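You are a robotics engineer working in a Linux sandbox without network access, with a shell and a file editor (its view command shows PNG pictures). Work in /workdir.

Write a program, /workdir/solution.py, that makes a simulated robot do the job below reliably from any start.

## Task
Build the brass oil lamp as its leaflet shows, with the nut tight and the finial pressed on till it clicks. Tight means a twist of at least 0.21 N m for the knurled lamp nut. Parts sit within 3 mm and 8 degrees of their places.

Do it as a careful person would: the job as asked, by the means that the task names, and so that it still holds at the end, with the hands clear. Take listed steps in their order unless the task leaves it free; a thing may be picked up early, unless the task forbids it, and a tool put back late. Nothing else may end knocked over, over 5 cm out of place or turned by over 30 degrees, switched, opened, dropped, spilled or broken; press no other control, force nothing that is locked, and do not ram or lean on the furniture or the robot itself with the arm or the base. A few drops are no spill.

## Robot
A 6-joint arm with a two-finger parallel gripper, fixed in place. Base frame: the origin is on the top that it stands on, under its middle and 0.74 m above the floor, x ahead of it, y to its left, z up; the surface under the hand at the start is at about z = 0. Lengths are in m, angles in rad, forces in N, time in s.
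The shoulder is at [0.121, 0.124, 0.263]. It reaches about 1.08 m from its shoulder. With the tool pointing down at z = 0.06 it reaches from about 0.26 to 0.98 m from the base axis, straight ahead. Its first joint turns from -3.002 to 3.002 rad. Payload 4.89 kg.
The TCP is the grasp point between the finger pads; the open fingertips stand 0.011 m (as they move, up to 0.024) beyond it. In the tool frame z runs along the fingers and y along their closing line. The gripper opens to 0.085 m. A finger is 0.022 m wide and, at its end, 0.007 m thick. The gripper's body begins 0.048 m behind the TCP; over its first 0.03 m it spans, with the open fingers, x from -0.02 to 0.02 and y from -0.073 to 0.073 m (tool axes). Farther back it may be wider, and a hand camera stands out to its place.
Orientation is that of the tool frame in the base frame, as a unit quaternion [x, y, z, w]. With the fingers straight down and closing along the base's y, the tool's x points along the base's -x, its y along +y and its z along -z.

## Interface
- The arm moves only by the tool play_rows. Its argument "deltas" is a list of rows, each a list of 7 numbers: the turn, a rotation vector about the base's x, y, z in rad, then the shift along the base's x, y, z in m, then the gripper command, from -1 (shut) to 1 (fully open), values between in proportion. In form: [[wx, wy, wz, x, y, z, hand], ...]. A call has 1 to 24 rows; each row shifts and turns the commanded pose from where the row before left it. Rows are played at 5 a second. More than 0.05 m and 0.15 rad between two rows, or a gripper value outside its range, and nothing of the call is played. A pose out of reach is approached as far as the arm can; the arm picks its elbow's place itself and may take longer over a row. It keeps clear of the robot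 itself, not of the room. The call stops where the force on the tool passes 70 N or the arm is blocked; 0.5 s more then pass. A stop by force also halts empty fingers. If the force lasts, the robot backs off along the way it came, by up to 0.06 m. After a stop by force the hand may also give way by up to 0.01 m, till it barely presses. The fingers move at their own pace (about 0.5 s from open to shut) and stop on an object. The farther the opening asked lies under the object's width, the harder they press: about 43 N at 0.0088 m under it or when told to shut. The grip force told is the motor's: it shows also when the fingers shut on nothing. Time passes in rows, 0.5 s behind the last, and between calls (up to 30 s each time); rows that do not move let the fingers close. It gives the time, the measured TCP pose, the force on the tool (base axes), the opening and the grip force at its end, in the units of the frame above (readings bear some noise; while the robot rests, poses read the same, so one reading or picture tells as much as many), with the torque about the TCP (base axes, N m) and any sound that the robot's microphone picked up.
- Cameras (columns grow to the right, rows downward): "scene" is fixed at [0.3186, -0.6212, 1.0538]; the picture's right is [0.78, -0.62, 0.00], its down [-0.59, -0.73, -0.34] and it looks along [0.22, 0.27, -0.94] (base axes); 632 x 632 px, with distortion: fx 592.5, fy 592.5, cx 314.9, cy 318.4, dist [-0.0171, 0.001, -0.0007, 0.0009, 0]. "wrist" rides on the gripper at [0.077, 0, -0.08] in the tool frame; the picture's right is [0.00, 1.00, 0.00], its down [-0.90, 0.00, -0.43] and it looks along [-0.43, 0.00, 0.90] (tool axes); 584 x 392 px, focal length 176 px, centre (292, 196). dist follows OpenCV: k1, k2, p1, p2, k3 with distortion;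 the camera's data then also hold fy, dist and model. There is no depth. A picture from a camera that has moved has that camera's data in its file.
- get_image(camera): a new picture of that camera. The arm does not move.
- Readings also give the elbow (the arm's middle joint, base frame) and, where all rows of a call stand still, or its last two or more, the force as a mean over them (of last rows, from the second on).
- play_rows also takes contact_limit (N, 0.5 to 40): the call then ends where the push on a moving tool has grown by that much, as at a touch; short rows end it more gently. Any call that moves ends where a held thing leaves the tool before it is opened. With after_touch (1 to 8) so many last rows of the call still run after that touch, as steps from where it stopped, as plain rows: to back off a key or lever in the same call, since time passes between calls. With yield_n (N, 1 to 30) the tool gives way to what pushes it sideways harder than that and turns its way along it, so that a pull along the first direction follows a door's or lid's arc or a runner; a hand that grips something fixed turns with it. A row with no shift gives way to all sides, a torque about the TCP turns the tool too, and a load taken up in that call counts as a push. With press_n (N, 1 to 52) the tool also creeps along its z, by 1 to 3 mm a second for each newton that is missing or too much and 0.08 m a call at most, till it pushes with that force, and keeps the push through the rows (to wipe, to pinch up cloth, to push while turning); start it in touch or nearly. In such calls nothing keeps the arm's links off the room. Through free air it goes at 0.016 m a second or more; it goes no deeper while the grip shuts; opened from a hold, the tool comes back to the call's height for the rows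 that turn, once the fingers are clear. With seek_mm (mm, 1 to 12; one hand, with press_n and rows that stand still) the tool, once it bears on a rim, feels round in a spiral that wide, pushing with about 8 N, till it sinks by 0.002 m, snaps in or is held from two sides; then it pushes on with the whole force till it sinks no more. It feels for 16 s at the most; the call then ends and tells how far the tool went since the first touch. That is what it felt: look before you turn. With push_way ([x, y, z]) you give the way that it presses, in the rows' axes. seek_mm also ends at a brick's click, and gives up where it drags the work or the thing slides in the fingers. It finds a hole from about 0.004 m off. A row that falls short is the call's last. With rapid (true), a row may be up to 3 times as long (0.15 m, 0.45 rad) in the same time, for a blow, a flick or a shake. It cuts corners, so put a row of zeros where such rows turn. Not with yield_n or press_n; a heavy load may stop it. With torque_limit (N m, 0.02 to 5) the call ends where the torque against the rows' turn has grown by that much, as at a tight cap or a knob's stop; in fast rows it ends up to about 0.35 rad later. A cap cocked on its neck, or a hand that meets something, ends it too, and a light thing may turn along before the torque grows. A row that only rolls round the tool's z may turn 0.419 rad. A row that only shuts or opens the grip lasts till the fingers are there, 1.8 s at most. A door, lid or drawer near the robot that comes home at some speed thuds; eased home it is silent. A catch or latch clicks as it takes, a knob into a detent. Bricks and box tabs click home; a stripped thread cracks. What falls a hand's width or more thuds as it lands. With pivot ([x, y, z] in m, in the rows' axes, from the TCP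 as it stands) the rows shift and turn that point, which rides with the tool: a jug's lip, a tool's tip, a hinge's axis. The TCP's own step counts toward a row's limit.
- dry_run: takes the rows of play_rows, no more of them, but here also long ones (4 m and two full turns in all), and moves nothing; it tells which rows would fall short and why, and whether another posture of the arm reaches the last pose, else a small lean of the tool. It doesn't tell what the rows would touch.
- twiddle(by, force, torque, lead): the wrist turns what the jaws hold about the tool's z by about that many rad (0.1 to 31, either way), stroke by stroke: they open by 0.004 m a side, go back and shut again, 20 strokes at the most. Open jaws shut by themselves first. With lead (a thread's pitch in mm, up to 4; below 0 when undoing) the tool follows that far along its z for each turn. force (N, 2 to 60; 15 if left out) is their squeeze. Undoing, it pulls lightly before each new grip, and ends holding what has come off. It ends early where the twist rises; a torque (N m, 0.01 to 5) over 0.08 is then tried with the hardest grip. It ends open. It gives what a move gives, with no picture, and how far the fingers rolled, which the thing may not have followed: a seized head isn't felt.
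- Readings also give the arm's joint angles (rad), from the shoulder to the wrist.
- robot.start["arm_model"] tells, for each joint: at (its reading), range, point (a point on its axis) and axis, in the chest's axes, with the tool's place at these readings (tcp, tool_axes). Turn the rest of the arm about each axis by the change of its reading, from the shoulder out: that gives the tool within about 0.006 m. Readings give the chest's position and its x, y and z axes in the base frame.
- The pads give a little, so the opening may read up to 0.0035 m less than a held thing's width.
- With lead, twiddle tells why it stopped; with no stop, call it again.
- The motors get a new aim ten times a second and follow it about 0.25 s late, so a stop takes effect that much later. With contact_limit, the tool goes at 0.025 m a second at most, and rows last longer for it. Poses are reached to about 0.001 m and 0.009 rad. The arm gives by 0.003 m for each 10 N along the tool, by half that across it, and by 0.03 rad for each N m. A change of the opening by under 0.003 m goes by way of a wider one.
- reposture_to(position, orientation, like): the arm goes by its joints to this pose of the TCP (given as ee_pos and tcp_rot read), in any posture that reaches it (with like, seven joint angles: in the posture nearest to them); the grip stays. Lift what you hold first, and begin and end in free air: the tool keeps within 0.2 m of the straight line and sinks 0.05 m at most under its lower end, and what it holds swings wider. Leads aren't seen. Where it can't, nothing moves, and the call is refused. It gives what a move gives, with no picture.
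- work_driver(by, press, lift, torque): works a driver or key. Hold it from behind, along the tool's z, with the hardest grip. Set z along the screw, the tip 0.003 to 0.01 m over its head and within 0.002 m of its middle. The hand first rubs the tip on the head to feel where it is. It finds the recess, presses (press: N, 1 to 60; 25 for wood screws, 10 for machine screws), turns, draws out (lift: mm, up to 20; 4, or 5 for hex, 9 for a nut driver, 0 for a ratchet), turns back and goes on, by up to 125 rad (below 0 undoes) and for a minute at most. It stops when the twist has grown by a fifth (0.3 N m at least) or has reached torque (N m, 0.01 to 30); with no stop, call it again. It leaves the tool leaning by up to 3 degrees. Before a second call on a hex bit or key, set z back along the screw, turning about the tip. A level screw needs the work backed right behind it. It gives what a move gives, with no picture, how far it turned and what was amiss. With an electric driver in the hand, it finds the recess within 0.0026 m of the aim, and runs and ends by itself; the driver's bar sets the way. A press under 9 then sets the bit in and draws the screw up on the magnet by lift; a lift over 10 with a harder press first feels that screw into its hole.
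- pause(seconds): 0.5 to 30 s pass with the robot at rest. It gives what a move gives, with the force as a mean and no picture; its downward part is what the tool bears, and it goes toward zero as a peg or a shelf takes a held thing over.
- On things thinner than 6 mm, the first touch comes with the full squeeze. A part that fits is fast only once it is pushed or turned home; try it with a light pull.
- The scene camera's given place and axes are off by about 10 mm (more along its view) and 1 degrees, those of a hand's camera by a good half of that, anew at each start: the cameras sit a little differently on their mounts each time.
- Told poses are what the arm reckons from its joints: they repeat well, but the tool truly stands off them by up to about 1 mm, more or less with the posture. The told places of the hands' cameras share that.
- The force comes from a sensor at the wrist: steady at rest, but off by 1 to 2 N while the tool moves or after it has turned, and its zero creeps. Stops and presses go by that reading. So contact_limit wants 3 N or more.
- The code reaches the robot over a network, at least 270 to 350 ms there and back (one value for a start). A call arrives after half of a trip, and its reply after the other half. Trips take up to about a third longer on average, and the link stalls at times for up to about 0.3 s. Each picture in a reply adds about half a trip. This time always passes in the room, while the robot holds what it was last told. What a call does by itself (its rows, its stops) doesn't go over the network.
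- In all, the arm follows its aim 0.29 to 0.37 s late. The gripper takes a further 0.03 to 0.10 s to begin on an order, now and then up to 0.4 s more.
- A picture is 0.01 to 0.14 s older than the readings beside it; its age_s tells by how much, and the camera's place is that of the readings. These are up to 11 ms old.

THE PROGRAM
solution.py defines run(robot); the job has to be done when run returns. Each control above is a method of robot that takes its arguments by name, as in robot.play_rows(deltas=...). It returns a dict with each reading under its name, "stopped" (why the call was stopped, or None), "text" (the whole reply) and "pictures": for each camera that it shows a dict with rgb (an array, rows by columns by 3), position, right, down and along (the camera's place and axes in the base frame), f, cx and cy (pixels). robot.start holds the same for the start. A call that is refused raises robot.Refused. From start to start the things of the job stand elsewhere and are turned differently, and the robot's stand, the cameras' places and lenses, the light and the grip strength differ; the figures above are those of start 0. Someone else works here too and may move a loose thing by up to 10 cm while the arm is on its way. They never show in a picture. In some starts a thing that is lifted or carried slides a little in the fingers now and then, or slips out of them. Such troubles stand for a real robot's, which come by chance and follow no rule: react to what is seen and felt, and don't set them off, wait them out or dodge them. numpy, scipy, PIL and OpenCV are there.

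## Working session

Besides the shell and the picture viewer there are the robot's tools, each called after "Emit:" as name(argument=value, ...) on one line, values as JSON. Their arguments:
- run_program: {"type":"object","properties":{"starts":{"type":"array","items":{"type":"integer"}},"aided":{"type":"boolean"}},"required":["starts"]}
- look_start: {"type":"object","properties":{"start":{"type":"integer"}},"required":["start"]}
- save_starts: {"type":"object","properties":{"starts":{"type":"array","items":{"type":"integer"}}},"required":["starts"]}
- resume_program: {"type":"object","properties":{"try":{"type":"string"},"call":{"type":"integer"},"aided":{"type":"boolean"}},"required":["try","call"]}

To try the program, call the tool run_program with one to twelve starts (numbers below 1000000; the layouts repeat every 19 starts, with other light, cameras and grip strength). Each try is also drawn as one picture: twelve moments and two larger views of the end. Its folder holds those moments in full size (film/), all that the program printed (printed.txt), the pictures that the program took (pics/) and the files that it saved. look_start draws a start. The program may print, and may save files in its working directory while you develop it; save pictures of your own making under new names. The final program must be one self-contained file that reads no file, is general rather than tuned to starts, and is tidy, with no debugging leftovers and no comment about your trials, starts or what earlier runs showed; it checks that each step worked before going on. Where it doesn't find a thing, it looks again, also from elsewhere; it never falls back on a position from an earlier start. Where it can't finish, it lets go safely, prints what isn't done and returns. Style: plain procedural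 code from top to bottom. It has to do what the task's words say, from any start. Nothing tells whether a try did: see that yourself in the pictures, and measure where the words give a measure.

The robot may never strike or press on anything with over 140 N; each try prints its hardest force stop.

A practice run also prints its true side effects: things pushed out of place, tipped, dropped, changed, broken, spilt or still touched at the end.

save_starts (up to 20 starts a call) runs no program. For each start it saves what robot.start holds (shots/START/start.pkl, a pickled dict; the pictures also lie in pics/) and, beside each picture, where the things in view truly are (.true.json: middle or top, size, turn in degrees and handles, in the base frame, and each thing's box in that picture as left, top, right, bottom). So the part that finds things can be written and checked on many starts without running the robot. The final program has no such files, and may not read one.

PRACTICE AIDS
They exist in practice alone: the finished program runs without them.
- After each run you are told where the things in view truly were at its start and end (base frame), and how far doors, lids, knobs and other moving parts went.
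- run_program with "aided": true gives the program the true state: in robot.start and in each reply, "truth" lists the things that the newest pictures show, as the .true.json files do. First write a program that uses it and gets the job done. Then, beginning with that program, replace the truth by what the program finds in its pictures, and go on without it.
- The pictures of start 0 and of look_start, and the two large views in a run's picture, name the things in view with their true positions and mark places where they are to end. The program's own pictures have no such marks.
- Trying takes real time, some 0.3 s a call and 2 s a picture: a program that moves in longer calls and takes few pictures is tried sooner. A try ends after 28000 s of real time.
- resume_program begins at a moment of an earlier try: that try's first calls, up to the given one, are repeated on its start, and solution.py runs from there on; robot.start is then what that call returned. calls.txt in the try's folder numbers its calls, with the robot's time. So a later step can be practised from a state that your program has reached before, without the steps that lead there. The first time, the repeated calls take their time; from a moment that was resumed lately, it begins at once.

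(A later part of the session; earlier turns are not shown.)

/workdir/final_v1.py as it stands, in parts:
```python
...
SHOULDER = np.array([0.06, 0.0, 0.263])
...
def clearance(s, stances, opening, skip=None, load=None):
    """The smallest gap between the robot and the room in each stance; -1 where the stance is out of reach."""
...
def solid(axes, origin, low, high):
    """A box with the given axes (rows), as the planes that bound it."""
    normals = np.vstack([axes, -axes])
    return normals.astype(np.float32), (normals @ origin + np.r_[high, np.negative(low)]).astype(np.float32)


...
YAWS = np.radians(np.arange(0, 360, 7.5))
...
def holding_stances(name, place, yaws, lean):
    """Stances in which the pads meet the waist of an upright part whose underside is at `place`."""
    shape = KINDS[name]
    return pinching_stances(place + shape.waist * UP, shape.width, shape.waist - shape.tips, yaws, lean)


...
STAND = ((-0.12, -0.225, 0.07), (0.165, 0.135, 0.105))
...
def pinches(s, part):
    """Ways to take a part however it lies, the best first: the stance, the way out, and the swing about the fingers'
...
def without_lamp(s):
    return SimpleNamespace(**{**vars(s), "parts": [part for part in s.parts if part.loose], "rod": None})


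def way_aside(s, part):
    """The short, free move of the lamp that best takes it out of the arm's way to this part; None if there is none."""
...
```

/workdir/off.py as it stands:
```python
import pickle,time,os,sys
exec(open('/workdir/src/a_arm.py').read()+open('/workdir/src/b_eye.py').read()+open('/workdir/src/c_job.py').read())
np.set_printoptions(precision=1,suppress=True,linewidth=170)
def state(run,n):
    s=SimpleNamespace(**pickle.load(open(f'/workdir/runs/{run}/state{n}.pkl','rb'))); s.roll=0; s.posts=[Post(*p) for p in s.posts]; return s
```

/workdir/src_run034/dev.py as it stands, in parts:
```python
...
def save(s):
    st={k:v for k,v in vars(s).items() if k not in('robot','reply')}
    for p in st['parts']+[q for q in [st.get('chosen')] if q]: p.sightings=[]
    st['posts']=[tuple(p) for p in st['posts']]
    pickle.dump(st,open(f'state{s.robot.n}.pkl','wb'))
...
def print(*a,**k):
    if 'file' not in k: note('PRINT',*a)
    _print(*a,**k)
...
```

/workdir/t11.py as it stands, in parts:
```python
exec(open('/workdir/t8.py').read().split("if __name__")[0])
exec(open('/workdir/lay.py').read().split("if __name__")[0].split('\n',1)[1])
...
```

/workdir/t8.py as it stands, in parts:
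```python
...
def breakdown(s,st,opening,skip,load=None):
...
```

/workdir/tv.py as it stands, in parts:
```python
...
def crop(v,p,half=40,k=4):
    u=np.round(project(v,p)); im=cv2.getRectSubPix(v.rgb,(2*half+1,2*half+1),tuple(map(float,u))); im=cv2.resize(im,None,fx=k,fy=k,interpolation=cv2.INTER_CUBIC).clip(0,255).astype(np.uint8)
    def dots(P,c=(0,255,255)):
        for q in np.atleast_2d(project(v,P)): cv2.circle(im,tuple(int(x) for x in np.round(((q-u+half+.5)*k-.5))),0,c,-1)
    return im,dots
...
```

Emit:
run_program(starts=[60,62,63,65,67,68,69,70,71,72,74])

```text
start 60: the program ran to its end; ended at 1572 s after 655 calls; force stops 0; side effects: none; picture: runs/035_start60/film.png
truly, at the start (base frame, m): lamp foot middle [0.252, -0.52, 0.1], turned -90.0 degrees; wide brass collar middle [0.072, -0.649, 0.007], turned 85.0 degrees; large baluster middle [0.242, -0.727, 0.016], turned 91.0 degrees; large lamp tier middle [0.225, -0.25, 0.008], turned 9.0 degrees; oil cup middle [0.11, -0.418, 0.014], turned 29.0 degrees; oil cup middle [0.403, -0.679, 0.014], turned 44.0 degrees; oil cup middle [0.323, -0.944, 0.014], turned -150.0 degrees; oil cup middle [0.102, -0.778, 0.014], turned 37.0 degrees; oil cup middle [0.206, -0.648, 0.014], turned 95.0 degrees; oil cup middle [0.085, -0.862, 0.014], turned 71.0 degrees; red enamel bead middle [0.095, -0.34, 0.009], turned -89.0 degrees; small baluster middle [0.352, -0.533, 0.012], turned -14.0 degrees; small lamp tier middle [0.46, -0.205, 0.008], turned 122.0 degrees; oil cup middle [0.314, -0.771, 0.014], turned 170.0 degrees; oil cup middle [0.37, -0.84, 0.014], turned -152.0 degrees; oil cup middle [0.361, -0.609, 0.014], turned -111.0 degrees
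truly, at the end (base frame, m): lamp foot middle [0.252, -0.52, 0.1], turned -90.0 degrees; large lamp tier middle [0.253, -0.52, 0.08], turned 98.0 degrees; oil cup middle [0.264, -0.559, 0.147], turned 120.0 degrees; oil cup middle [0.291, -0.51, 0.147], turned -69.0 degrees; oil cup middle [0.311, -0.512, 0.09], turned -175.0 degrees; oil cup middle [0.29, -0.568, 0.09], turned 53.0 degrees; oil cup middle [0.214, -0.531, 0.147], turned 118.0 degrees; oil cup middle [0.193, -0.528, 0.09], turned 49.0 degrees; small lamp tier middle [0.253, -0.52, 0.137], turned 61.0 degrees; oil cup middle [0.229, -0.576, 0.09], turned 170.0 degrees; oil cup middle [0.216, -0.472, 0.09], turned -165.0 degrees; oil cup middle [0.242, -0.482, 0.147], turned -112.0 degrees; oil cup middle [0.276, -0.465, 0.09], turned -55.0 degrees; blue enamel canopy middle [0.253, -0.52, 0.168], turned -125.0 degrees; knurled lamp nut middle [0.252, -0.52, 0.181], turned 22.0 degrees; pointed finial middle [0.252, -0.52, 0.208], turned -64.0 degrees
Looking again: the nut could not be taken as it stood.
The lamp is built.

start 62: the program ran to its end; ended at 2062 s after 838 calls; force stops 0; side effects: none; picture: runs/035_start62/film.png
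truly, at the start (base frame, m): lamp foot middle [0.51, -0.426, 0.1], turned -58.0 degrees; wide brass collar middle [0.708, -0.341, 0.007], turned -60.0 degrees; large baluster middle [0.798, -0.239, 0.016], turned 29.0 degrees; large lamp tier middle [0.312, -0.143, 0.008], turned 27.0 degrees; oil cup middle [0.937, -0.528, 0.014], turned -73.0 degrees; oil cup middle [0.611, -0.491, 0.014], turned -94.0 degrees; oil cup middle [0.757, -0.391, 0.014], turned 28.0 degrees; oil cup middle [0.783, -0.452, 0.014], turned 164.0 degrees; oil cup middle [0.591, -0.309, 0.014], turned 44.0 degrees; oil cup middle [0.742, -0.524, 0.014], turned 94.0 degrees; red enamel bead middle [0.665, -0.111, 0.009], turned -125.0 degrees; small baluster middle [0.744, -0.171, 0.012], turned -82.0 degrees; small lamp tier middle [0.461, 0.061, 0.008], turned 121.0 degrees; oil cup middle [0.827, -0.366, 0.014], turned 32.0 degrees; oil cup middle [0.67, -0.207, 0.014], turned -75.0 degrees; oil cup middle [1.056, -0.253, 0.014], turned -21.0 degrees
truly, at the end (base frame, m): large lamp tier middle [0.51, -0.426, 0.08], turned 102.0 degrees; oil cup middle [0.47, -0.382, 0.09], turned -91.0 degrees; oil cup middle [0.545, -0.407, 0.147], turned -49.0 degrees; oil cup middle [0.475, -0.446, 0.147], turned 122.0 degrees; oil cup middle [0.491, -0.482, 0.09], turned 144.0 degrees; oil cup middle [0.53, -0.462, 0.147], turned 91.0 degrees; oil cup middle [0.452, -0.438, 0.09], turned 108.0 degrees; small lamp tier middle [0.51, -0.426, 0.137], turned 75.0 degrees; oil cup middle [0.55, -0.47, 0.09], turned -28.0 degrees; oil cup middle [0.49, -0.392, 0.147], turned -97.0 degrees; oil cup middle [0.528, -0.37, 0.09], turned -77.0 degrees; oil cup middle [0.568, -0.414, 0.09], turned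 173.0 degrees; blue enamel canopy middle [0.51, -0.426, 0.168], turned 8.0 degrees; knurled lamp nut middle [0.51, -0.426, 0.181], turned -154.0 degrees; pointed finial middle [0.51, -0.426, 0.208], turned 153.0 degrees
Looking again: the cup has slipped out of the fingers.
Looking again: the cup has slipped out of the fingers.
Looking again: the cup has slipped out of the fingers.
Looking again: the cup could not be taken as it stood.
Looking again: the cup could not be taken as it stood.
The lamp is built.

start 63: the program ran to its end; ended at 1420 s after 629 calls; force stops 0; side effects: none; picture: runs/035_start63/film.png
truly, at the start (base frame, m): lamp foot middle [0.567, -0.357, 0.1], turned 92.0 degrees; wide brass collar middle [0.434, -0.267, 0.007], turned 100.0 degrees; large baluster middle [0.606, -0.605, 0.016], turned -128.0 degrees; large lamp tier middle [0.318, -0.157, 0.008], turned -51.0 degrees; oil cup middle [0.752, -0.292, 0.014], turned 157.0 degrees; oil cup middle [0.57, -0.542, 0.014], turned -49.0 degrees; oil cup middle [0.865, -0.303, 0.014], turned 8.0 degrees; oil cup middle [1.045, -0.306, 0.014], turned 94.0 degrees; oil cup middle [0.899, -0.51, 0.014], turned 178.0 degrees; oil cup middle [0.775, -0.47, 0.014], turned -37.0 degrees; red enamel bead middle [0.374, 0.037, 0.009], turned 112.0 degrees; small baluster middle [0.82, -0.343, 0.012], turned 44.0 degrees; small lamp tier middle [0.556, 0.129, 0.008], turned -164.0 degrees; oil cup middle [0.627, -0.205, 0.014], turned 68.0 degrees; oil cup middle [0.716, -0.52, 0.014], turned -8.0 degrees; oil cup middle [1.003, -0.238, 0.014], turned -107.0 degrees
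truly, at the end (base frame, m): large lamp tier middle [0.567, -0.357, 0.08], turned 23.0 degrees; oil cup middle [0.601, -0.377, 0.147], turned 141.0 degrees; oil cup middle [0.586, -0.323, 0.147], turned -89.0 degrees; oil cup middle [0.508, -0.35, 0.09], turned -58.0 degrees; oil cup middle [0.543, -0.302, 0.09], turned 56.0 degrees; oil cup middle [0.626, -0.364, 0.09], turned 97.0 degrees; oil cup middle [0.531, -0.405, 0.09], turned -68.0 degrees; small lamp tier middle [0.567, -0.357, 0.137], turned 106.0 degrees; oil cup middle [0.547, -0.392, 0.147], turned -60.0 degrees; oil cup middle [0.591, -0.412, 0.09], turned -1.0 degrees; oil cup middle [0.603, -0.309, 0.09], turned 149.0 degrees; oil cup middle [0.532, -0.337, 0.147], turned 33.0 degrees; blue enamel canopy middle [0.568, -0.357, 0.168], turned 72.0 degrees; knurled lamp nut middle [0.567, -0.357, 0.181], turned 36.0 degrees; pointed finial middle [0.567, -0.357, 0.208], turned -21.0 degrees
The lamp is built.

start 65: the program ran to its end; ended at 1548 s after 636 calls; force stops 0; side effects: none; picture: runs/035_start65/film.png
truly, at the start (base frame, m): lamp foot middle [0.243, -0.634, 0.1], turned -83.0 degrees; wide brass collar middle [0.064, -0.565, 0.007], turned 175.0 degrees; large baluster middle [0.412, -0.61, 0.016], turned 0.0 degrees; large lamp tier middle [0.144, -0.312, 0.008], turned -3.0 degrees; oil cup middle [0.04, -0.744, 0.014], turned 27.0 degrees; oil cup middle [0.154, -0.762, 0.014], turned 65.0 degrees; oil cup middle [0.243, -0.967, 0.014], turned -1.0 degrees; oil cup middle [0.434, -0.757, 0.014], turned 123.0 degrees; oil cup middle [0.231, -0.746, 0.014], turned 30.0 degrees; oil cup middle [0.353, -0.899, 0.014], turned -72.0 degrees;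 red enamel bead middle [0.218, -0.488, 0.009], turned -167.0 degrees; small baluster middle [0.363, -0.784, 0.012], turned 106.0 degrees; small lamp tier middle [0.404, -0.296, 0.008], turned -143.0 degrees; oil cup middle [0.111, -0.833, 0.014], turned -39.0 degrees; oil cup middle [0.279, -0.894, 0.014], turned -141.0 degrees; oil cup middle [0.344, -0.652, 0.014], turned -91.0 degrees
truly, at the end (base frame, m): large lamp tier middle [0.243, -0.634, 0.08], turned 131.0 degrees; oil cup middle [0.21, -0.614, 0.147], turned 72.0 degrees; oil cup middle [0.187, -0.615, 0.09], turned 74.0 degrees; oil cup middle [0.3, -0.654, 0.09], turned -48.0 degrees; oil cup middle [0.199, -0.673, 0.09], turned 33.0 degrees; oil cup middle [0.278, -0.656, 0.147], turned -105.0 degrees; oil cup middle [0.288, -0.595, 0.09], turned -112.0 degrees; small lamp tier middle [0.244, -0.634, 0.137], turned -167.0 degrees; oil cup middle [0.255, -0.693, 0.09], turned -53.0 degrees; oil cup middle [0.232, -0.576, 0.09], turned -142.0 degrees; oil cup middle [0.265, -0.601, 0.147], turned 6.0 degrees; oil cup middle [0.223, -0.668, 0.147], turned -81.0 degrees; blue enamel canopy middle [0.244, -0.634, 0.168], turned -123.0 degrees; knurled lamp nut middle [0.243, -0.634, 0.181], turned -146.0 degrees; pointed finial middle [0.243, -0.634, 0.208], turned 133.0 degrees; lamp leaflet middle [0.578, -0.647, 0.133], turned -89.0 degrees
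Looking again: the green bead is not where it was.
The lamp is built.

start 67: the program ran to its end; ended at 1595 s after 713 calls; force stops 0; side effects: none; picture: runs/035_start67/film.png
truly, at the start (base frame, m): lamp foot middle [0.617, -0.26, 0.1], turned -45.0 degrees; wide brass collar middle [0.456, -0.233, 0.007], turned -44.0 degrees; large baluster middle [0.799, -0.472, 0.016], turned 76.0 degrees; large lamp tier middle [0.347, -0.14, 0.008], turned -67.0 degrees; oil cup middle [0.548, -0.379, 0.014], turned -91.0 degrees; oil cup middle [1.046, -0.283, 0.014], turned 105.0 degrees; oil cup middle [0.698, -0.485, 0.014], turned -30.0 degrees; oil cup middle [0.447, -0.38, 0.014], turned -135.0 degrees; oil cup middle [0.593, -0.435, 0.014], turned 89.0 degrees; oil cup middle [0.62, -0.556, 0.014], turned 93.0 degrees; red enamel bead middle [0.537, -0.145, 0.009], turned -129.0 degrees; small baluster middle [0.868, -0.355, 0.012], turned 93.0 degrees; small lamp tier middle [0.544, 0.099, 0.008], turned 23.0 degrees; oil cup middle [0.922, -0.45, 0.014], turned -35.0 degrees; oil cup middle [0.668, -0.403, 0.014], turned 80.0 degrees; oil cup middle [0.788, -0.243, 0.014], turned 11.0 degrees
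truly, at the end (base frame, m): lamp foot middle [0.616, -0.26, 0.1], turned -45.0 degrees; large lamp tier middle [0.617, -0.26, 0.08], turned -101.0 degrees; oil cup middle [0.652, -0.242, 0.147], turned -111.0 degrees; oil cup middle [0.675, -0.272, 0.09], turned -23.0 degrees; oil cup middle [0.558, -0.249, 0.09], turned -31.0 degrees; oil cup middle [0.581, -0.277, 0.147], turned 158.0 degrees; oil cup middle [0.599, -0.224, 0.147], turned 78.0 degrees; oil cup middle [0.577, -0.305, 0.09], turned 61.0 degrees; small lamp tier middle [0.617, -0.26, 0.137], turned -19.0 degrees; oil cup middle [0.597, -0.204, 0.09], turned -42.0 degrees; oil cup middle [0.634, -0.296, 0.147], turned 48.0 degrees; oil cup middle [0.636, -0.317, 0.09], turned 19.0 degrees; oil cup middle [0.656, -0.215, 0.09], turned -163.0 degrees; blue enamel canopy middle [0.616, -0.261, 0.168], turned 90.0 degrees; knurled lamp nut middle [0.616, -0.26, 0.181], turned -36.0 degrees; pointed finial middle [0.616, -0.26, 0.208], turned -15.0 degrees
Looking again: the large tier finds no seat.
Looking again: the cup has slid in the fingers.
Looking again: the cup has slid in the fingers.
The lamp is built.

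start 68: the program ran to its end; ended at 1459 s after 609 calls; force stops 0; side effects: none; picture: runs/035_start68/film.png
truly, at the start (base frame, m): lamp foot middle [0.329, 0.409, 0.1], turned 86.0 degrees; wide brass collar middle [0.146, 0.462, 0.007], turned -137.0 degrees; large baluster middle [0.268, 0.562, 0.016], turned -14.0 degrees; large lamp tier middle [0.199, 0.264, 0.008], turned 42.0 degrees; oil cup middle [0.459, 0.917, 0.014], turned -114.0 degrees; oil cup middle [0.139, 0.541, 0.014], turned -150.0 degrees; oil cup middle [0.41, 0.699, 0.014], turned 13.0 degrees; oil cup middle [0.323, 0.805, 0.014], turned -112.0 degrees; oil cup middle [0.348, 0.935, 0.014], turned 88.0 degrees; oil cup middle [0.155, 0.969, 0.014], turned 175.0 degrees; red enamel bead middle [-0.059, 0.473, 0.009], turned 10.0 degrees; small baluster middle [0.215, 0.85, 0.012], turned -177.0 degrees; small lamp tier middle [0.021, 0.36, 0.008], turned 84.0 degrees; oil cup middle [0.521, 0.51, 0.014], turned -155.0 degrees; oil cup middle [0.202, 0.618, 0.014], turned -136.0 degrees; oil cup middle [0.27, 0.749, 0.014], turned 169.0 degrees
truly, at the end (base frame, m): large lamp tier middle [0.307, 0.47, 0.08], turned 110.0 degrees; oil cup middle [0.363, 0.491, 0.09], turned 89.0 degrees; oil cup middle [0.312, 0.43, 0.147], turned -128.0 degrees; oil cup middle [0.297, 0.411, 0.09], turned 9.0 degrees; oil cup middle [0.251, 0.449, 0.09], turned -123.0 degrees; oil cup middle [0.317, 0.529, 0.09], turned -12.0 degrees; oil cup middle [0.261, 0.508, 0.09], turned 76.0 degrees; small lamp tier middle [0.306, 0.47, 0.137], turned 52.0 degrees; oil cup middle [0.345, 0.475, 0.147], turned -105.0 degrees; oil cup middle [0.302, 0.509, 0.147], turned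 -120.0 degrees; oil cup middle [0.353, 0.431, 0.09], turned 117.0 degrees; oil cup middle [0.267, 0.464, 0.147], turned 46.0 degrees; blue enamel canopy middle [0.307, 0.47, 0.168], turned 15.0 degrees; knurled lamp nut middle [0.307, 0.47, 0.181], turned 96.0 degrees; pointed finial middle [0.307, 0.47, 0.208], turned 11.0 degrees
The lamp is built.

start 69: the program ran to its end; ended at 1380 s after 591 calls; force stops 0; side effects: none; picture: runs/035_start69/film.png
truly, at the start (base frame, m): lamp foot middle [0.129, -0.616, 0.1], turned 34.0 degrees; wide brass collar middle [0.103, -0.461, 0.007], turned -166.0 degrees; large baluster middle [0.21, -0.741, 0.016], turned -106.0 degrees; large lamp tier middle [0.241, -0.267, 0.008], turned 95.0 degrees; oil cup middle [0.339, -0.503, 0.014], turned 84.0 degrees; oil cup middle [0.266, -0.474, 0.014], turned -161.0 degrees; oil cup middle [0.318, -0.876, 0.014], turned -95.0 degrees; oil cup middle [0.244, -0.949, 0.014], turned 109.0 degrees; oil cup middle [0.158, -0.887, 0.014], turned -149.0 degrees; oil cup middle [0.415, -0.959, 0.014], turned 65.0 degrees; red enamel bead middle [0.402, -0.664, 0.009], turned 77.0 degrees; small baluster middle [0.255, -0.644, 0.012], turned 99.0 degrees; small lamp tier middle [0.5, -0.217, 0.008], turned 94.0 degrees; oil cup middle [0.338, -0.753, 0.014], turned 147.0 degrees; oil cup middle [0.497, -0.906, 0.014], turned 24.0 degrees; oil cup middle [0.103, -0.743, 0.014], turned 147.0 degrees
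truly, at the end (base frame, m): lamp foot middle [0.128, -0.616, 0.1], turned 34.0 degrees; large lamp tier middle [0.128, -0.616, 0.08], turned 149.0 degrees; oil cup middle [0.088, -0.616, 0.147], turned 16.0 degrees; oil cup middle [0.128, -0.656, 0.147], turned -175.0 degrees; oil cup middle [0.068, -0.614, 0.09], turned -140.0 degrees; oil cup middle [0.1, -0.563, 0.09], turned 94.0 degrees; oil cup middle [0.097, -0.667, 0.09], turned -150.0 degrees; oil cup middle [0.16, -0.566, 0.09], turned 52.0 degrees; small lamp tier middle [0.128, -0.616, 0.137], turned -44.0 degrees; oil cup middle [0.156, -0.669, 0.09], turned 139.0 degrees; oil cup middle [0.188, -0.618, 0.09], turned -31.0 degrees; oil cup middle [0.168, -0.615, 0.147], turned -58.0 degrees; oil cup middle [0.128, -0.576, 0.147], turned -172.0 degrees; blue enamel canopy middle [0.128, -0.616, 0.168], turned -68.0 degrees; knurled lamp nut middle [0.128, -0.616, 0.181], turned 10.0 degrees; pointed finial middle [0.128, -0.616, 0.208], turned -21.0 degrees
The lamp is built.

start 70: the program ran to its end; ended at 4878 s after 1918 calls; force stops 0; side effects: none; picture: runs/035_start70/film.png
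truly, at the start (base frame, m): lamp foot middle [0.672, -0.281, 0.1], turned 145.0 degrees; wide brass collar middle [0.689, -0.138, 0.007], turned 45.0 degrees; large baluster middle [0.969, -0.387, 0.016], turned -100.0 degrees; large lamp tier middle [0.454, -0.13, 0.008], turned 128.0 degrees; oil cup middle [0.825, -0.256, 0.014], turned 37.0 degrees; oil cup middle [0.481, -0.46, 0.014], turned 90.0 degrees; oil cup middle [0.713, -0.412, 0.014], turned 133.0 degrees; oil cup middle [0.542, -0.516, 0.014], turned -18.0 degrees; oil cup middle [0.897, -0.333, 0.014], turned 144.0 degrees; oil cup middle [0.983, -0.285, 0.014], turned 59.0 degrees; red enamel bead middle [0.409, -0.282, 0.009], turned 50.0 degrees; small baluster middle [0.808, -0.326, 0.012], turned 56.0 degrees; small lamp tier middle [0.5, 0.085, 0.008], turned -100.0 degrees; oil cup middle [0.681, -0.571, 0.014], turned 55.0 degrees; oil cup middle [0.64, -0.42, 0.014], turned -11.0 degrees; oil cup middle [0.864, -0.396, 0.014], turned -129.0 degrees
truly, at the end (base frame, m): lamp foot middle [0.672, -0.281, 0.1], turned 145.0 degrees; large lamp tier middle [0.672, -0.281, 0.08], turned 162.0 degrees; oil cup middle [0.614, -0.293, 0.09], turned -22.0 degrees; oil cup middle [0.67, -0.241, 0.147], turned -57.0 degrees; oil cup middle [0.654, -0.337, 0.09], turned 117.0 degrees; oil cup middle [0.712, -0.325, 0.09], turned -27.0 degrees; oil cup middle [0.73, -0.268, 0.09], turned 178.0 degrees; oil cup middle [1.03, -0.206, 0.014], turned 59.0 degrees; small lamp tier middle [0.672, -0.281, 0.137], turned -132.0 degrees; oil cup middle [0.712, -0.28, 0.147], turned -35.0 degrees; oil cup middle [0.632, -0.283, 0.147], turned 171.0 degrees; oil cup middle [0.691, -0.224, 0.09], turned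 -177.0 degrees; oil cup middle [0.632, -0.237, 0.09], turned -42.0 degrees; green enamel bead middle [0.471, -0.297, 0.009], turned 18.0 degrees; blue enamel canopy middle [0.544, -0.048, 0.007], turned -45.0 degrees; knurled lamp nut middle [0.61, -0.093, 0.007], turned -159.0 degrees
Looking again: the collar has slid in the fingers.
Looking again: the fingers did not close on the cup.
Looking again: the cup has slipped out of the fingers.
Looking again: the cup has slipped out of the fingers.
Looking again: the cup has slipped out of the fingers.
Looking again: something has been moved near the cup.
Looking again: the cup has slipped out of the fingers.
Looking again: the cup could not be taken as it stood.
Looking again: the cup could not be taken as it stood.
Looking again: the cup could not be taken as it stood.
Looking again: the cup could not be taken as it stood.
Looking again: the cup has slipped out of the fingers.
Looking again: the cup could not be taken as it stood.
Looking again: no cup was found within reach.
Looking again: no cup was found within reach.
Looking again: no cup was found within reach.
Looking again: no cup was found within reach.
Looking again: no cup was found within reach.
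Looking again: no cup was found within reach.
Looking again: no cup was found within reach.
Looking again: no cup was found within reach.
Looking again: no cup was found within reach.
Looking again: no cup was found within reach.
Looking again: no cup was found within reach.
Looking again: no cup was found within reach.
Looking again: no cup was found within reach.
Looking again: no cup was found within reach.
Looking again: no cup was found within reach.
Stopped: no cup was found within reach. Not set on the lamp: cup, green bead, blue disc, nut, finial.

start 71: the program ran to its end; ended at 2050 s after 882 calls; force stops 0; side effects: none; picture: runs/035_start71/film.png
truly, at the start (base frame, m): lamp foot middle [0.587, -0.308, 0.1], turned 34.0 degrees; wide brass collar middle [0.635, -0.175, 0.007], turned 21.0 degrees; large baluster middle [0.867, -0.279, 0.016], turned 62.0 degrees; large lamp tier middle [0.345, -0.111, 0.008], turned -79.0 degrees; oil cup middle [0.964, -0.445, 0.014], turned 99.0 degrees; oil cup middle [0.737, -0.285, 0.014], turned 142.0 degrees; oil cup middle [0.42, -0.345, 0.014], turned 29.0 degrees; oil cup middle [0.825, -0.564, 0.014], turned -158.0 degrees; oil cup middle [0.541, -0.421, 0.014], turned 19.0 degrees; oil cup middle [0.676, -0.42, 0.014], turned 129.0 degrees; red enamel bead middle [0.473, -0.185, 0.009], turned 174.0 degrees; small baluster middle [0.769, -0.43, 0.012], turned -64.0 degrees; small lamp tier middle [0.491, 0.049, 0.008], turned -39.0 degrees; oil cup middle [0.759, -0.18, 0.014], turned 127.0 degrees; oil cup middle [0.901, -0.34, 0.014], turned -106.0 degrees; oil cup middle [0.978, -0.259, 0.014], turned -51.0 degrees
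truly, at the end (base frame, m): large lamp tier middle [0.587, -0.308, 0.08], turned -23.0 degrees; oil cup middle [0.646, -0.3, 0.09], turned 16.0 degrees; oil cup middle [0.57, -0.344, 0.147], turned 133.0 degrees; oil cup middle [0.551, -0.291, 0.147], turned 26.0 degrees; oil cup middle [0.611, -0.253, 0.09], turned 163.0 degrees; oil cup middle [0.623, -0.324, 0.147], turned -73.0 degrees; oil cup middle [0.623, -0.355, 0.09], turned 157.0 degrees; small lamp tier middle [0.587, -0.308, 0.137], turned -69.0 degrees; oil cup middle [0.551, -0.26, 0.09], turned 98.0 degrees; oil cup middle [0.529, -0.315, 0.09], turned -116.0 degrees; oil cup middle [0.603, -0.271, 0.147], turned -10.0 degrees; oil cup middle [0.564, -0.363, 0.09], turned 84.0 degrees; blue enamel canopy middle [0.588, -0.308, 0.168], turned -180.0 degrees; knurled lamp nut middle [0.587, -0.308, 0.181], turned 71.0 degrees; pointed finial middle [0.587, -0.308, 0.208], turned -78.0 degrees; lamp leaflet middle [0.83, -0.025, 0.133], turned -47.0 degrees
Looking again: the cup could not be taken as it stood.
Looking again: the arm was stopped on its way (stopped in row 8: the held thing left the tool; the commanded pose is now the measured one).
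Looking again: the cup has slid in the fingers.
Looking again: the small baluster has slipped out of the fingers.
Looking again: the green bead has slipped out of the fingers.
Looking again: the blue disc has slipped out of the fingers.
The lamp is built.

start 72: the program ran to its end; ended at 3529 s after 1355 calls; force stops 0; side effects: none; picture: runs/035_start72/film.png
truly, at the start (base frame, m): lamp foot middle [0.6, -0.282, 0.1], turned -53.0 degrees; wide brass collar middle [0.658, -0.408, 0.007], turned -86.0 degrees; large baluster middle [0.66, -0.517, 0.016], turned -98.0 degrees; large lamp tier middle [0.379, -0.118, 0.008], turned -41.0 degrees; oil cup middle [0.785, -0.237, 0.014], turned -64.0 degrees; oil cup middle [0.488, -0.438, 0.014], turned -43.0 degrees; oil cup middle [1.001, -0.413, 0.014], turned 118.0 degrees; oil cup middle [0.742, -0.457, 0.014], turned 30.0 degrees; oil cup middle [0.822, -0.343, 0.014], turned -42.0 degrees; oil cup middle [0.797, -0.52, 0.014], turned 53.0 degrees; red enamel bead middle [0.562, -0.004, 0.009], turned 58.0 degrees; small baluster middle [0.728, -0.304, 0.012], turned -56.0 degrees; small lamp tier middle [0.483, 0.072, 0.008], turned -149.0 degrees; oil cup middle [1.028, -0.361, 0.014], turned 130.0 degrees; oil cup middle [1.003, -0.244, 0.014], turned -76.0 degrees; oil cup middle [0.9, -0.505, 0.014], turned 45.0 degrees
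truly, at the end (base frame, m): lamp foot middle [0.6, -0.282, 0.1], turned -53.0 degrees; large lamp tier middle [0.6, -0.282, 0.08], turned 13.0 degrees; oil cup middle [0.587, -0.245, 0.147], turned -81.0 degrees; oil cup middle [0.613, -0.32, 0.147], turned -43.0 degrees; oil cup middle [0.562, -0.297, 0.147], turned -62.0 degrees; oil cup middle [0.637, -0.269, 0.147], turned 66.0 degrees; oil cup middle [0.614, -0.341, 0.09], turned -57.0 degrees; oil cup middle [0.543, -0.265, 0.09], turned 47.0 degrees; small lamp tier middle [0.6, -0.282, 0.137], turned 155.0 degrees; oil cup middle [0.657, -0.299, 0.09], turned 1.0 degrees; oil cup middle [0.644, -0.241, 0.09], turned -180.0 degrees; oil cup middle [0.587, -0.224, 0.09], turned 45.0 degrees; oil cup middle [0.556, -0.324, 0.09], turned 35.0 degrees; green enamel bead middle [0.601, -0.282, 0.153], turned 48.0 degrees; blue enamel canopy middle [0.6, -0.282, 0.168], turned -163.0 degrees; knurled lamp nut middle [0.6, -0.282, 0.181], turned 46.0 degrees
Looking again: the cup has slipped out of the fingers.
Looking again: the small tier has slipped out of the fingers.
Looking again: the cup could not be taken as it stood.
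Looking again: the cup could not be taken as it stood.
Looking again: the cup has slipped out of the fingers.
Looking again: the cup could not be taken as it stood.
Looking again: the cup has slipped out of the fingers.
Looking again: the cup could not be taken as it stood.
Looking again: the cup could not be taken as it stood.
Looking again: the cup could not be taken as it stood.
Looking again: the cup could not be taken as it stood.
Looking again: the cup could not be taken as it stood.
Looking again: the cup could not be taken as it stood.
Looking again: the cup could not be taken as it stood.
Looking again: the cup could not be taken as it stood.
Looking again: the cup could not be taken as it stood.
The lamp is built.

start 74: the program ran to its end; ended at 1455 s after 609 calls; force stops 0; side effects: none; picture: runs/035_start74/film.png
truly, at the start (base frame, m): lamp foot middle [0.429, -0.279, 0.1], turned -28.0 degrees; wide brass collar middle [0.518, -0.043, 0.007], turned -164.0 degrees; large baluster middle [0.676, -0.475, 0.016], turned 177.0 degrees; large lamp tier middle [0.321, -0.083, 0.008], turned -17.0 degrees; oil cup middle [0.927, -0.186, 0.014], turned -49.0 degrees; oil cup middle [0.906, -0.388, 0.014], turned 69.0 degrees; oil cup middle [0.86, -0.225, 0.014], turned 151.0 degrees; oil cup middle [0.573, -0.362, 0.014], turned -23.0 degrees; oil cup middle [0.992, -0.216, 0.014], turned -121.0 degrees; oil cup middle [0.782, -0.456, 0.014], turned -133.0 degrees; red enamel bead middle [0.646, -0.231, 0.009], turned 13.0 degrees; small baluster middle [0.677, -0.082, 0.012], turned 144.0 degrees; small lamp tier middle [0.493, 0.219, 0.008], turned -128.0 degrees; oil cup middle [0.595, -0.001, 0.014], turned 92.0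 degrees; oil cup middle [0.572, -0.248, 0.014], turned -36.0 degrees; oil cup middle [0.879, -0.296, 0.014], turned -132.0 degrees
truly, at the end (base frame, m): large lamp tier middle [0.429, -0.279, 0.08], turned 43.0 degrees; oil cup middle [0.388, -0.235, 0.09], turned 154.0 degrees; oil cup middle [0.446, -0.222, 0.09], turned 55.0 degrees; oil cup middle [0.471, -0.322, 0.09], turned 130.0 degrees; oil cup middle [0.45, -0.243, 0.147], turned -39.0 degrees; oil cup middle [0.487, -0.265, 0.09], turned 124.0 degrees; oil cup middle [0.412, -0.336, 0.09], turned -148.0 degrees; small lamp tier middle [0.43, -0.278, 0.137], turned 104.0 degrees; oil cup middle [0.41, -0.312, 0.147], turned -36.0 degrees; oil cup middle [0.396, -0.258, 0.147], turned -61.0 degrees; oil cup middle [0.371, -0.292, 0.09], turned -131.0 degrees; oil cup middle [0.464, -0.298, 0.147], turned 113.0 degrees; blue enamel canopy middle [0.43, -0.279, 0.168], turned -58.0 degrees; knurled lamp nut middle [0.429, -0.279, 0.181], turned 90.0 degrees; pointed finial middle [0.429, -0.279, 0.208], turned -4.0 degrees
The lamp is built.
```

```bash
cd /workdir; ls runs/035_start72 runs/035_start72/film; ls runs/035_start72/pics | tail -4; tail -12 runs/035_start72/calls.txt | cut -c1-220; cat runs/035_start72/printed.txt | tail -3
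```

```text
runs/035_start72:
calls.txt
film
film.png
pics
printed.txt
solution.py

runs/035_start72/film:
00_0s.png
01_62s.png
02_185s.png
03_289s.png
04_458s.png
05_889s.png
06_1105s.png
07_1518s.png
08_1883s.png
09_2327s.png
10_3189s.png
11_3529s.png
997_wrist.json
997_wrist.png
999_wrist.json
999_wrist.png
1344 3508.7 s get_image
1345 3510.6 s play_rows
1346 3513.7 s play_rows
1347 3516.3 s play_rows
1348 3518.0 s play_rows
1349 3519.6 s play_rows
1350 3519.9 s get_image
1351 3522.6 s play_rows
1352 3524.3 s play_rows
1353 3525.9 s play_rows
1354 3527.3 s play_rows
1355 3529.0 s play_rows
Looking again: the cup could not be taken as it stood.
Looking again: the cup could not be taken as it stood.
The lamp is built.
```

View /workdir/runs/035_start70/film.png

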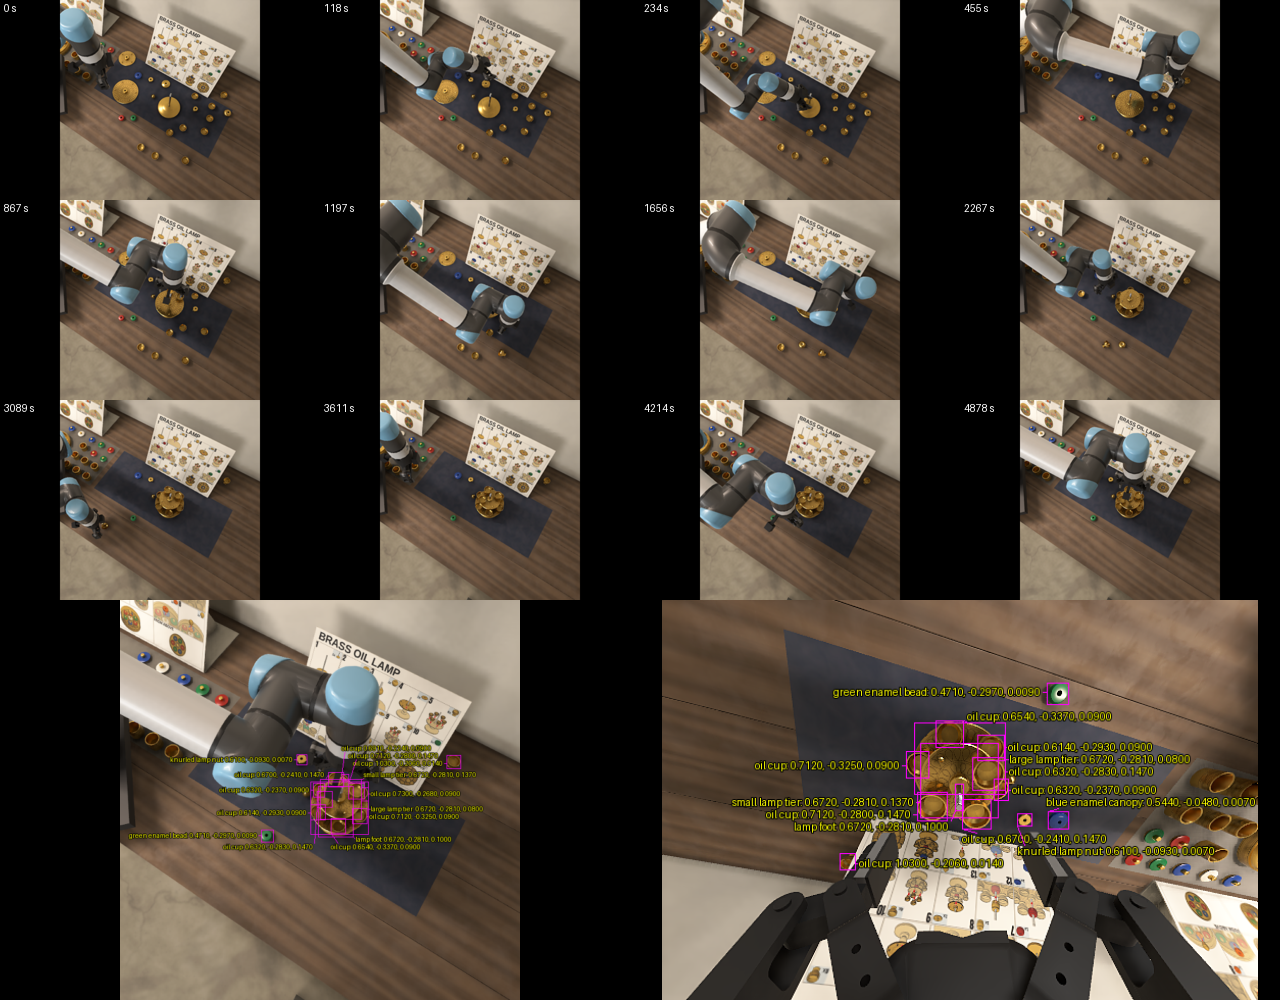

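```bash
cd /workdir && cat > ends.py <<'E'
import sys,glob
from PIL import Image,ImageDraw
import numpy as np,json
ds=sys.argv[1:]; W=420
out=Image.new('RGB',(W*4,W*((len(ds)+3)//4)))
for i,d in enumerate(ds):
    f=sorted(glob.glob(f'/workdir/runs/{d}/film/*.png'))[-1]; im=Image.open(f).convert('RGB')
    a=np.asarray(im).astype(int)
    w,h=im.size; c=im.crop((int(w*.2),int(h*.2),int(w*.8),int(h*.8))).resize((W,W),Image.LANCZOS)
    ImageDraw.Draw(c).text((4,4),d,fill='white'); out.paste(c,(i%4*W,i//4*W))
out.save('/workdir/v/ends.png')
E
python ends.py 035_start{60,62,63,65,67,68,69,71,72,74}; sed -n 1,40p t8.py | cut -c1-200 | head -30; ls runs/025_start32/state* | tr '\n' ' '
```

```text
exec(open('/workdir/off.py').read())
import copy
def breakdown(s,st,opening,skip,load=None):
    out={}
    def w(**k):
        t=copy.copy(s); t.parts=[];t.posts=[];t.solids=[];t.rod=None
        for a,b in k.items(): setattr(t,a,b)
        return round(float(clearance(t,st[None],opening,skip,load)[0]*1000),1)
    base=w(); out['base']=base
    for i,so in enumerate(s.solids): out[f'solid{i}']=w(solids=[so])
    out['rod']=w(rod=s.rod)
    for i,p in enumerate(s.parts): out[f'{p.kind}{i}']=w(parts=[p])
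    return {k:v for k,v in out.items() if k=='base' or v<min(base,15)}
if __name__=='__main__':
  for run,n,xy in (('027_start35',132,(1.044,-.375)),('027_start33',568,(1.036,-.2336)),('027_start33',225,(.98,-.257))):
    s=state(run,n); part=min([p for p in s.parts if p.kind=='cup'],key=lambda p:np.linalg.norm(p.place[:2]-xy))
    print(run,n,'mat frame',s.mat_axes[:2]@(part.place-s.mat_middle)*1000,'j1',s.mat_axes[:2]@(SHOULDER-s.mat_middle)*1000,'rod',s.mat_axes[:2]@(s.rod-s.mat_middle)*1000)
    for lean in np.radians([24,30,36,42,50,56,63,70,-30,-40,-50,-57,-63,-70,-80]):
        st=holding_stances('cup',part.place,YAWS,lean); g=clearance(s,st,.051,part); k=g.argmax()
        if g[k]>-1: print('  lean %d yaw %d'%(np.degrees(lean),np.degrees(st[k,3])),'n reach',(g>-1).sum(),breakdown(s,st[k],.051,part))
runs/025_start32/state101.pkl runs/025_start32/state136.pkl runs/025_start32/state172.pkl runs/025_start32/state193.pkl runs/025_start32/state214.pkl runs/025_start32/state236.pkl runs/025_start32/state258.pkl runs/025_start32/state280.pkl runs/025_start32/state3.pkl runs/025_start32/state314.pkl runs/025_start32/state349.pkl runs/025_start32/state374.pkl runs/025_start32/state406.pkl runs/025_start32/state427.pkl runs/025_start32/state446.pkl runs/025_start32/state465.pkl runs/025_start32/state497.pkl runs/025_start32/state519.pkl runs/025_start32/state542.pkl runs/025_start32/state71.pkl 
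```

View /workdir/v/ends.png

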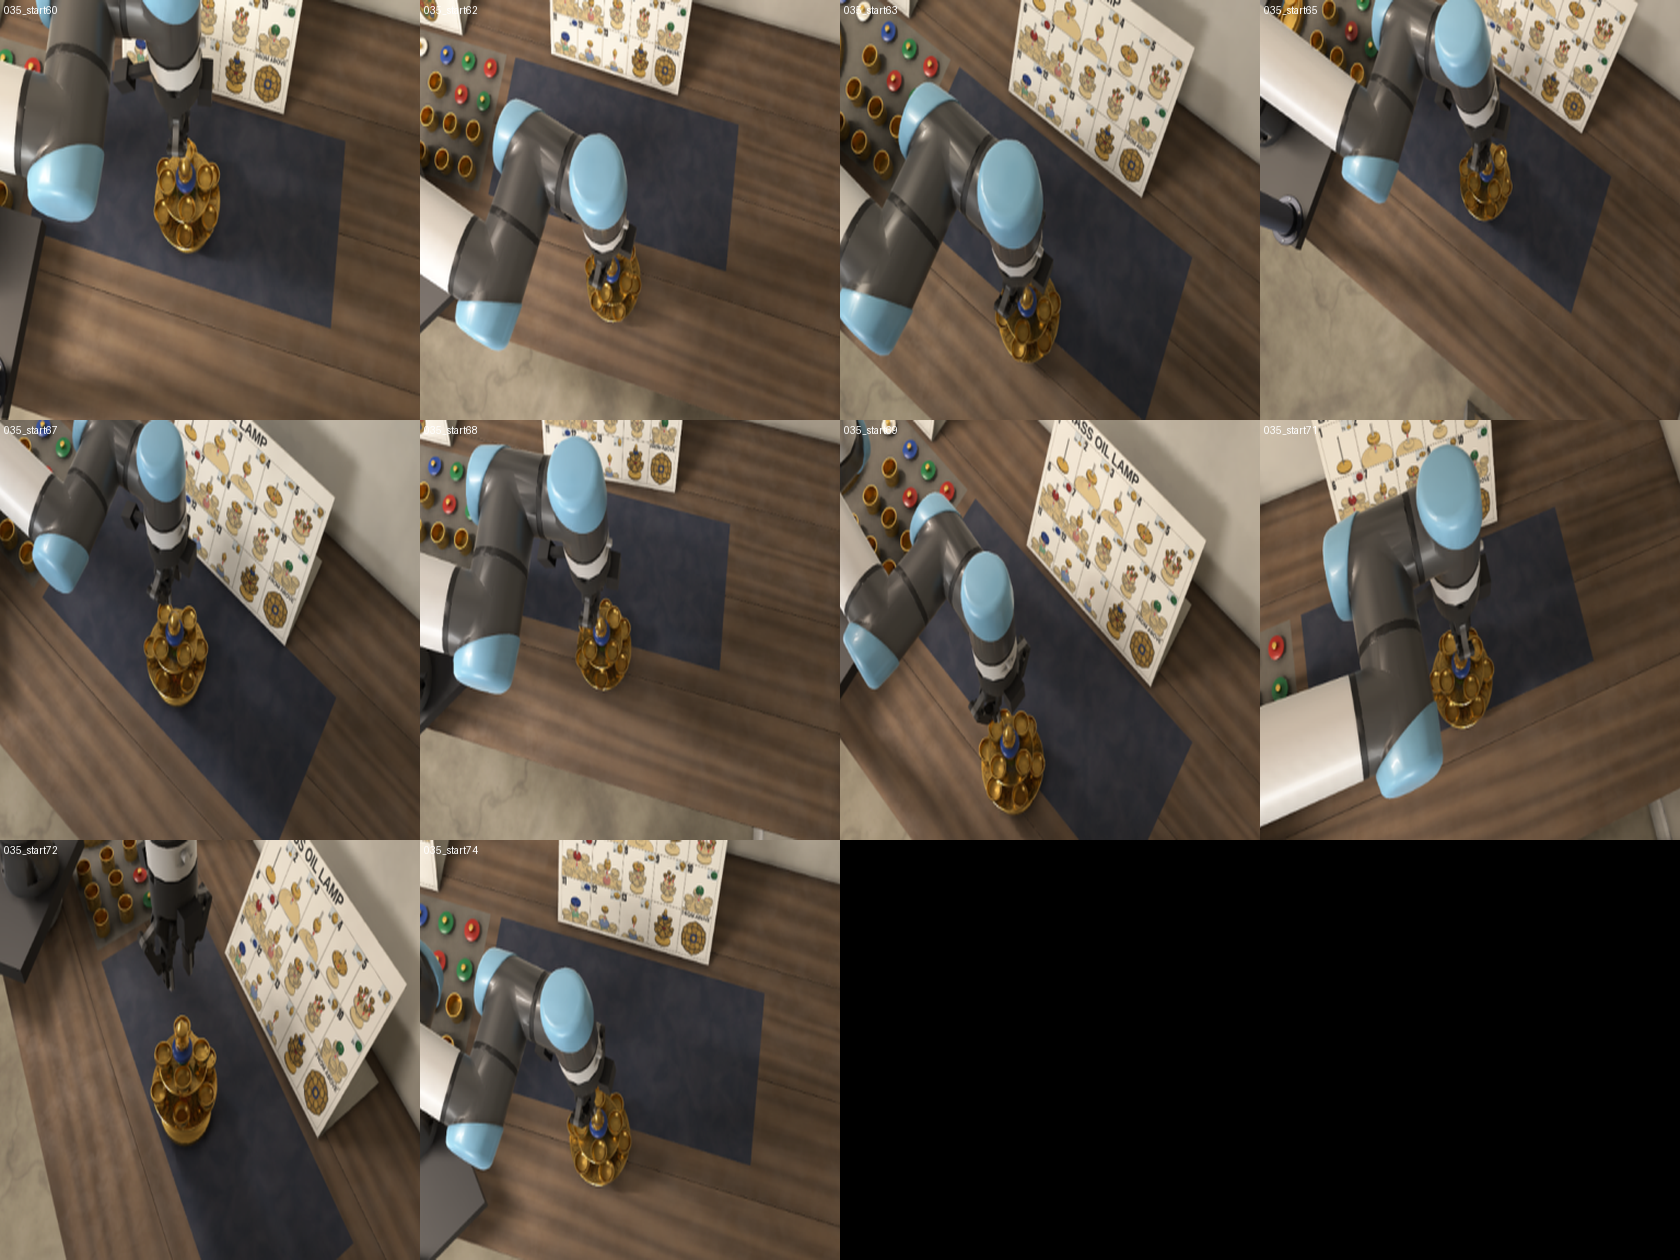

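```bash
cd /workdir && cp -r src src_v1
cat > t12.py <<'E'
exec(open('/workdir/t8.py').read().split("if __name__")[0])
def fix(s):
    s.solids[0]=solid(np.eye(3), np.zeros(3), np.subtract(STAND[0], 0.012), np.add(STAND[1], 0.012)); s.drags=0; return s
if __name__=='__main__':
  s=fix(state('025_start32',172)); part=min([p for p in s.parts if p.kind=='cup'],key=lambda p:np.linalg.norm(p.place[:2]-(.983,-.285)))
  print(part.place*1000); part.place=np.array([1.0315,-.205,0])
  print('mat frame',s.mat_axes[:2]@(part.place-s.mat_middle)*1000,'j1',s.mat_axes[:2]@(SHOULDER-s.mat_middle)*1000,'rod',s.mat_axes[:2]@(s.rod-s.mat_middle)*1000)
  N,O=s.solids[1]; print('leaflet planes',N.round(2),(N@part.place-O)*1000)
  for S,name in((s,'lamp'),(without_lamp(s),'no lamp')):
    print(name)
    for lean in np.radians([18,24,30,36,42,50,56,63,70,-20,-30,-40,-50,-57,-63,-70,-80]):
        st=holding_stances('cup',part.place,YAWS,lean); g=clearance(S,st,.045,part); k=g.argmax()
        if g[k]>-1: print('  lean %d yaw %d'%(np.degrees(lean),np.degrees(st[k,3])),'n reach',(g>-1).sum(),breakdown(S,st[k],.045,part))
  print(len(pinches(s,part)),len(pinches(without_lamp(s),part)),way_aside(s,part))
E
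python t12.py
```

```text
[ 897.2 -333.1    0. ]
mat frame [257.7 290.3] j1 [-574.2 -251.7] rod [ 56.9 -17.5]
leaflet planes [[-0.6 -0.6  0.5]
 [ 0.7 -0.7  0. ]
 [ 0.7  0.7 -0. ]
 [ 0.   0.   1. ]
 [-0.7  0.7 -0. ]
 [-0.7 -0.7  0. ]
 [-0.  -0.  -1. ]] [ -133.5    41.7   -39.7  -271.8  -473.7  -160.3 -1000. ]
lamp
  lean 18 yaw 187 n reach 8 {'base': 14.6, 'solid1': -38.9, 'rod': 9.0}
  lean 24 yaw 187 n reach 12 {'base': 48.0, 'solid1': -42.9, 'rod': -7.3}
  lean 29 yaw 217 n reach 14 {'base': 20.4, 'solid1': -37.8, 'rod': -0.3}
  lean 36 yaw 225 n reach 15 {'base': 7.5, 'solid1': -31.3, 'rod': -1.8}
  lean 42 yaw 225 n reach 16 {'base': 27.8, 'solid1': -31.3, 'rod': 4.7}
  lean 50 yaw 225 n reach 16 {'base': 12.0, 'solid1': -31.3, 'rod': 11.5}
  lean 56 yaw 225 n reach 16 {'base': -1.6, 'solid1': -31.3, 'cup20': -3.5}
  lean 63 yaw 225 n reach 15 {'base': -17.1, 'solid1': -31.3, 'large tier19': -30.3}
  lean 70 yaw 225 n reach 14 {'base': -32.3, 'large tier19': -47.4}
  lean -20 yaw 0 n reach 8 {'base': 38.8, 'solid1': -38.5, 'rod': 3.7}
  lean -29 yaw 37 n reach 12 {'base': 20.4, 'solid1': -37.8, 'rod': -0.3}
  lean -40 yaw 45 n reach 14 {'base': 21.6, 'solid1': -31.3, 'rod': 2.7}
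  lean -50 yaw 45 n reach 13 {'base': 45.2, 'solid1': -31.3, 'rod': 11.5}
  lean -57 yaw 45 n reach 11 {'base': 36.3, 'solid1': -31.3, 'rod': 14.9, 'large tier19': -4.8, 'cup20': -6.4}
  lean -63 yaw 45 n reach 11 {'base': 25.2, 'solid1': -31.3, 'small baluster7': 13.4, 'large tier19': -30.3, 'cup20': -14.3}
  lean -70 yaw 45 n reach 9 {'base': -1.6, 'solid1': -31.3, 'foot0': -4.5, 'cup1': -12.1, 'small baluster7': -25.4, 'cup12': -3.3, 'large tier19': -47.4, 'cup20': -7.4}
  lean -80 yaw 14 n reach 1 {'base': -102.5}
no lamp
  lean 18 yaw 187 n reach 8 {'base': 14.6, 'solid1': -38.9}
  lean 24 yaw 187 n reach 12 {'base': 48.0, 'solid1': -42.9}
  lean 29 yaw 217 n reach 14 {'base': 20.4, 'solid1': -37.8}
  lean 36 yaw 225 n reach 15 {'base': 7.5, 'solid1': -31.3}
  lean 42 yaw 225 n reach 16 {'base': 27.8, 'solid1': -31.3}
  lean 50 yaw 225 n reach 16 {'base': 12.0, 'solid1': -31.3}
  lean 56 yaw 225 n reach 16 {'base': -1.6, 'solid1': -31.3}
  lean 63 yaw 225 n reach 15 {'base': -17.1, 'solid1': -31.3}
  lean 70 yaw 225 n reach 14 {'base': -32.3}
  lean -20 yaw 0 n reach 8 {'base': 38.8, 'solid1': -38.5}
  lean -29 yaw 37 n reach 12 {'base': 20.4, 'solid1': -37.8}
  lean -40 yaw 45 n reach 14 {'base': 21.6, 'solid1': -31.3}
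  lean -50 yaw 45 n reach 13 {'base': 45.2, 'solid1': -31.3}
  lean -57 yaw 45 n reach 11 {'base': 36.3, 'solid1': -31.3}
  lean -63 yaw 45 n reach 11 {'base': 25.2, 'solid1': -31.3, 'small baluster6': 13.4}
  lean -70 yaw 45 n reach 9 {'base': -1.6, 'solid1': -31.3, 'cup0': -12.1, 'small baluster6': -25.4, 'cup11': -3.3}
  lean -80 yaw 14 n reach 1 {'base': -102.5}
0 0 None
```

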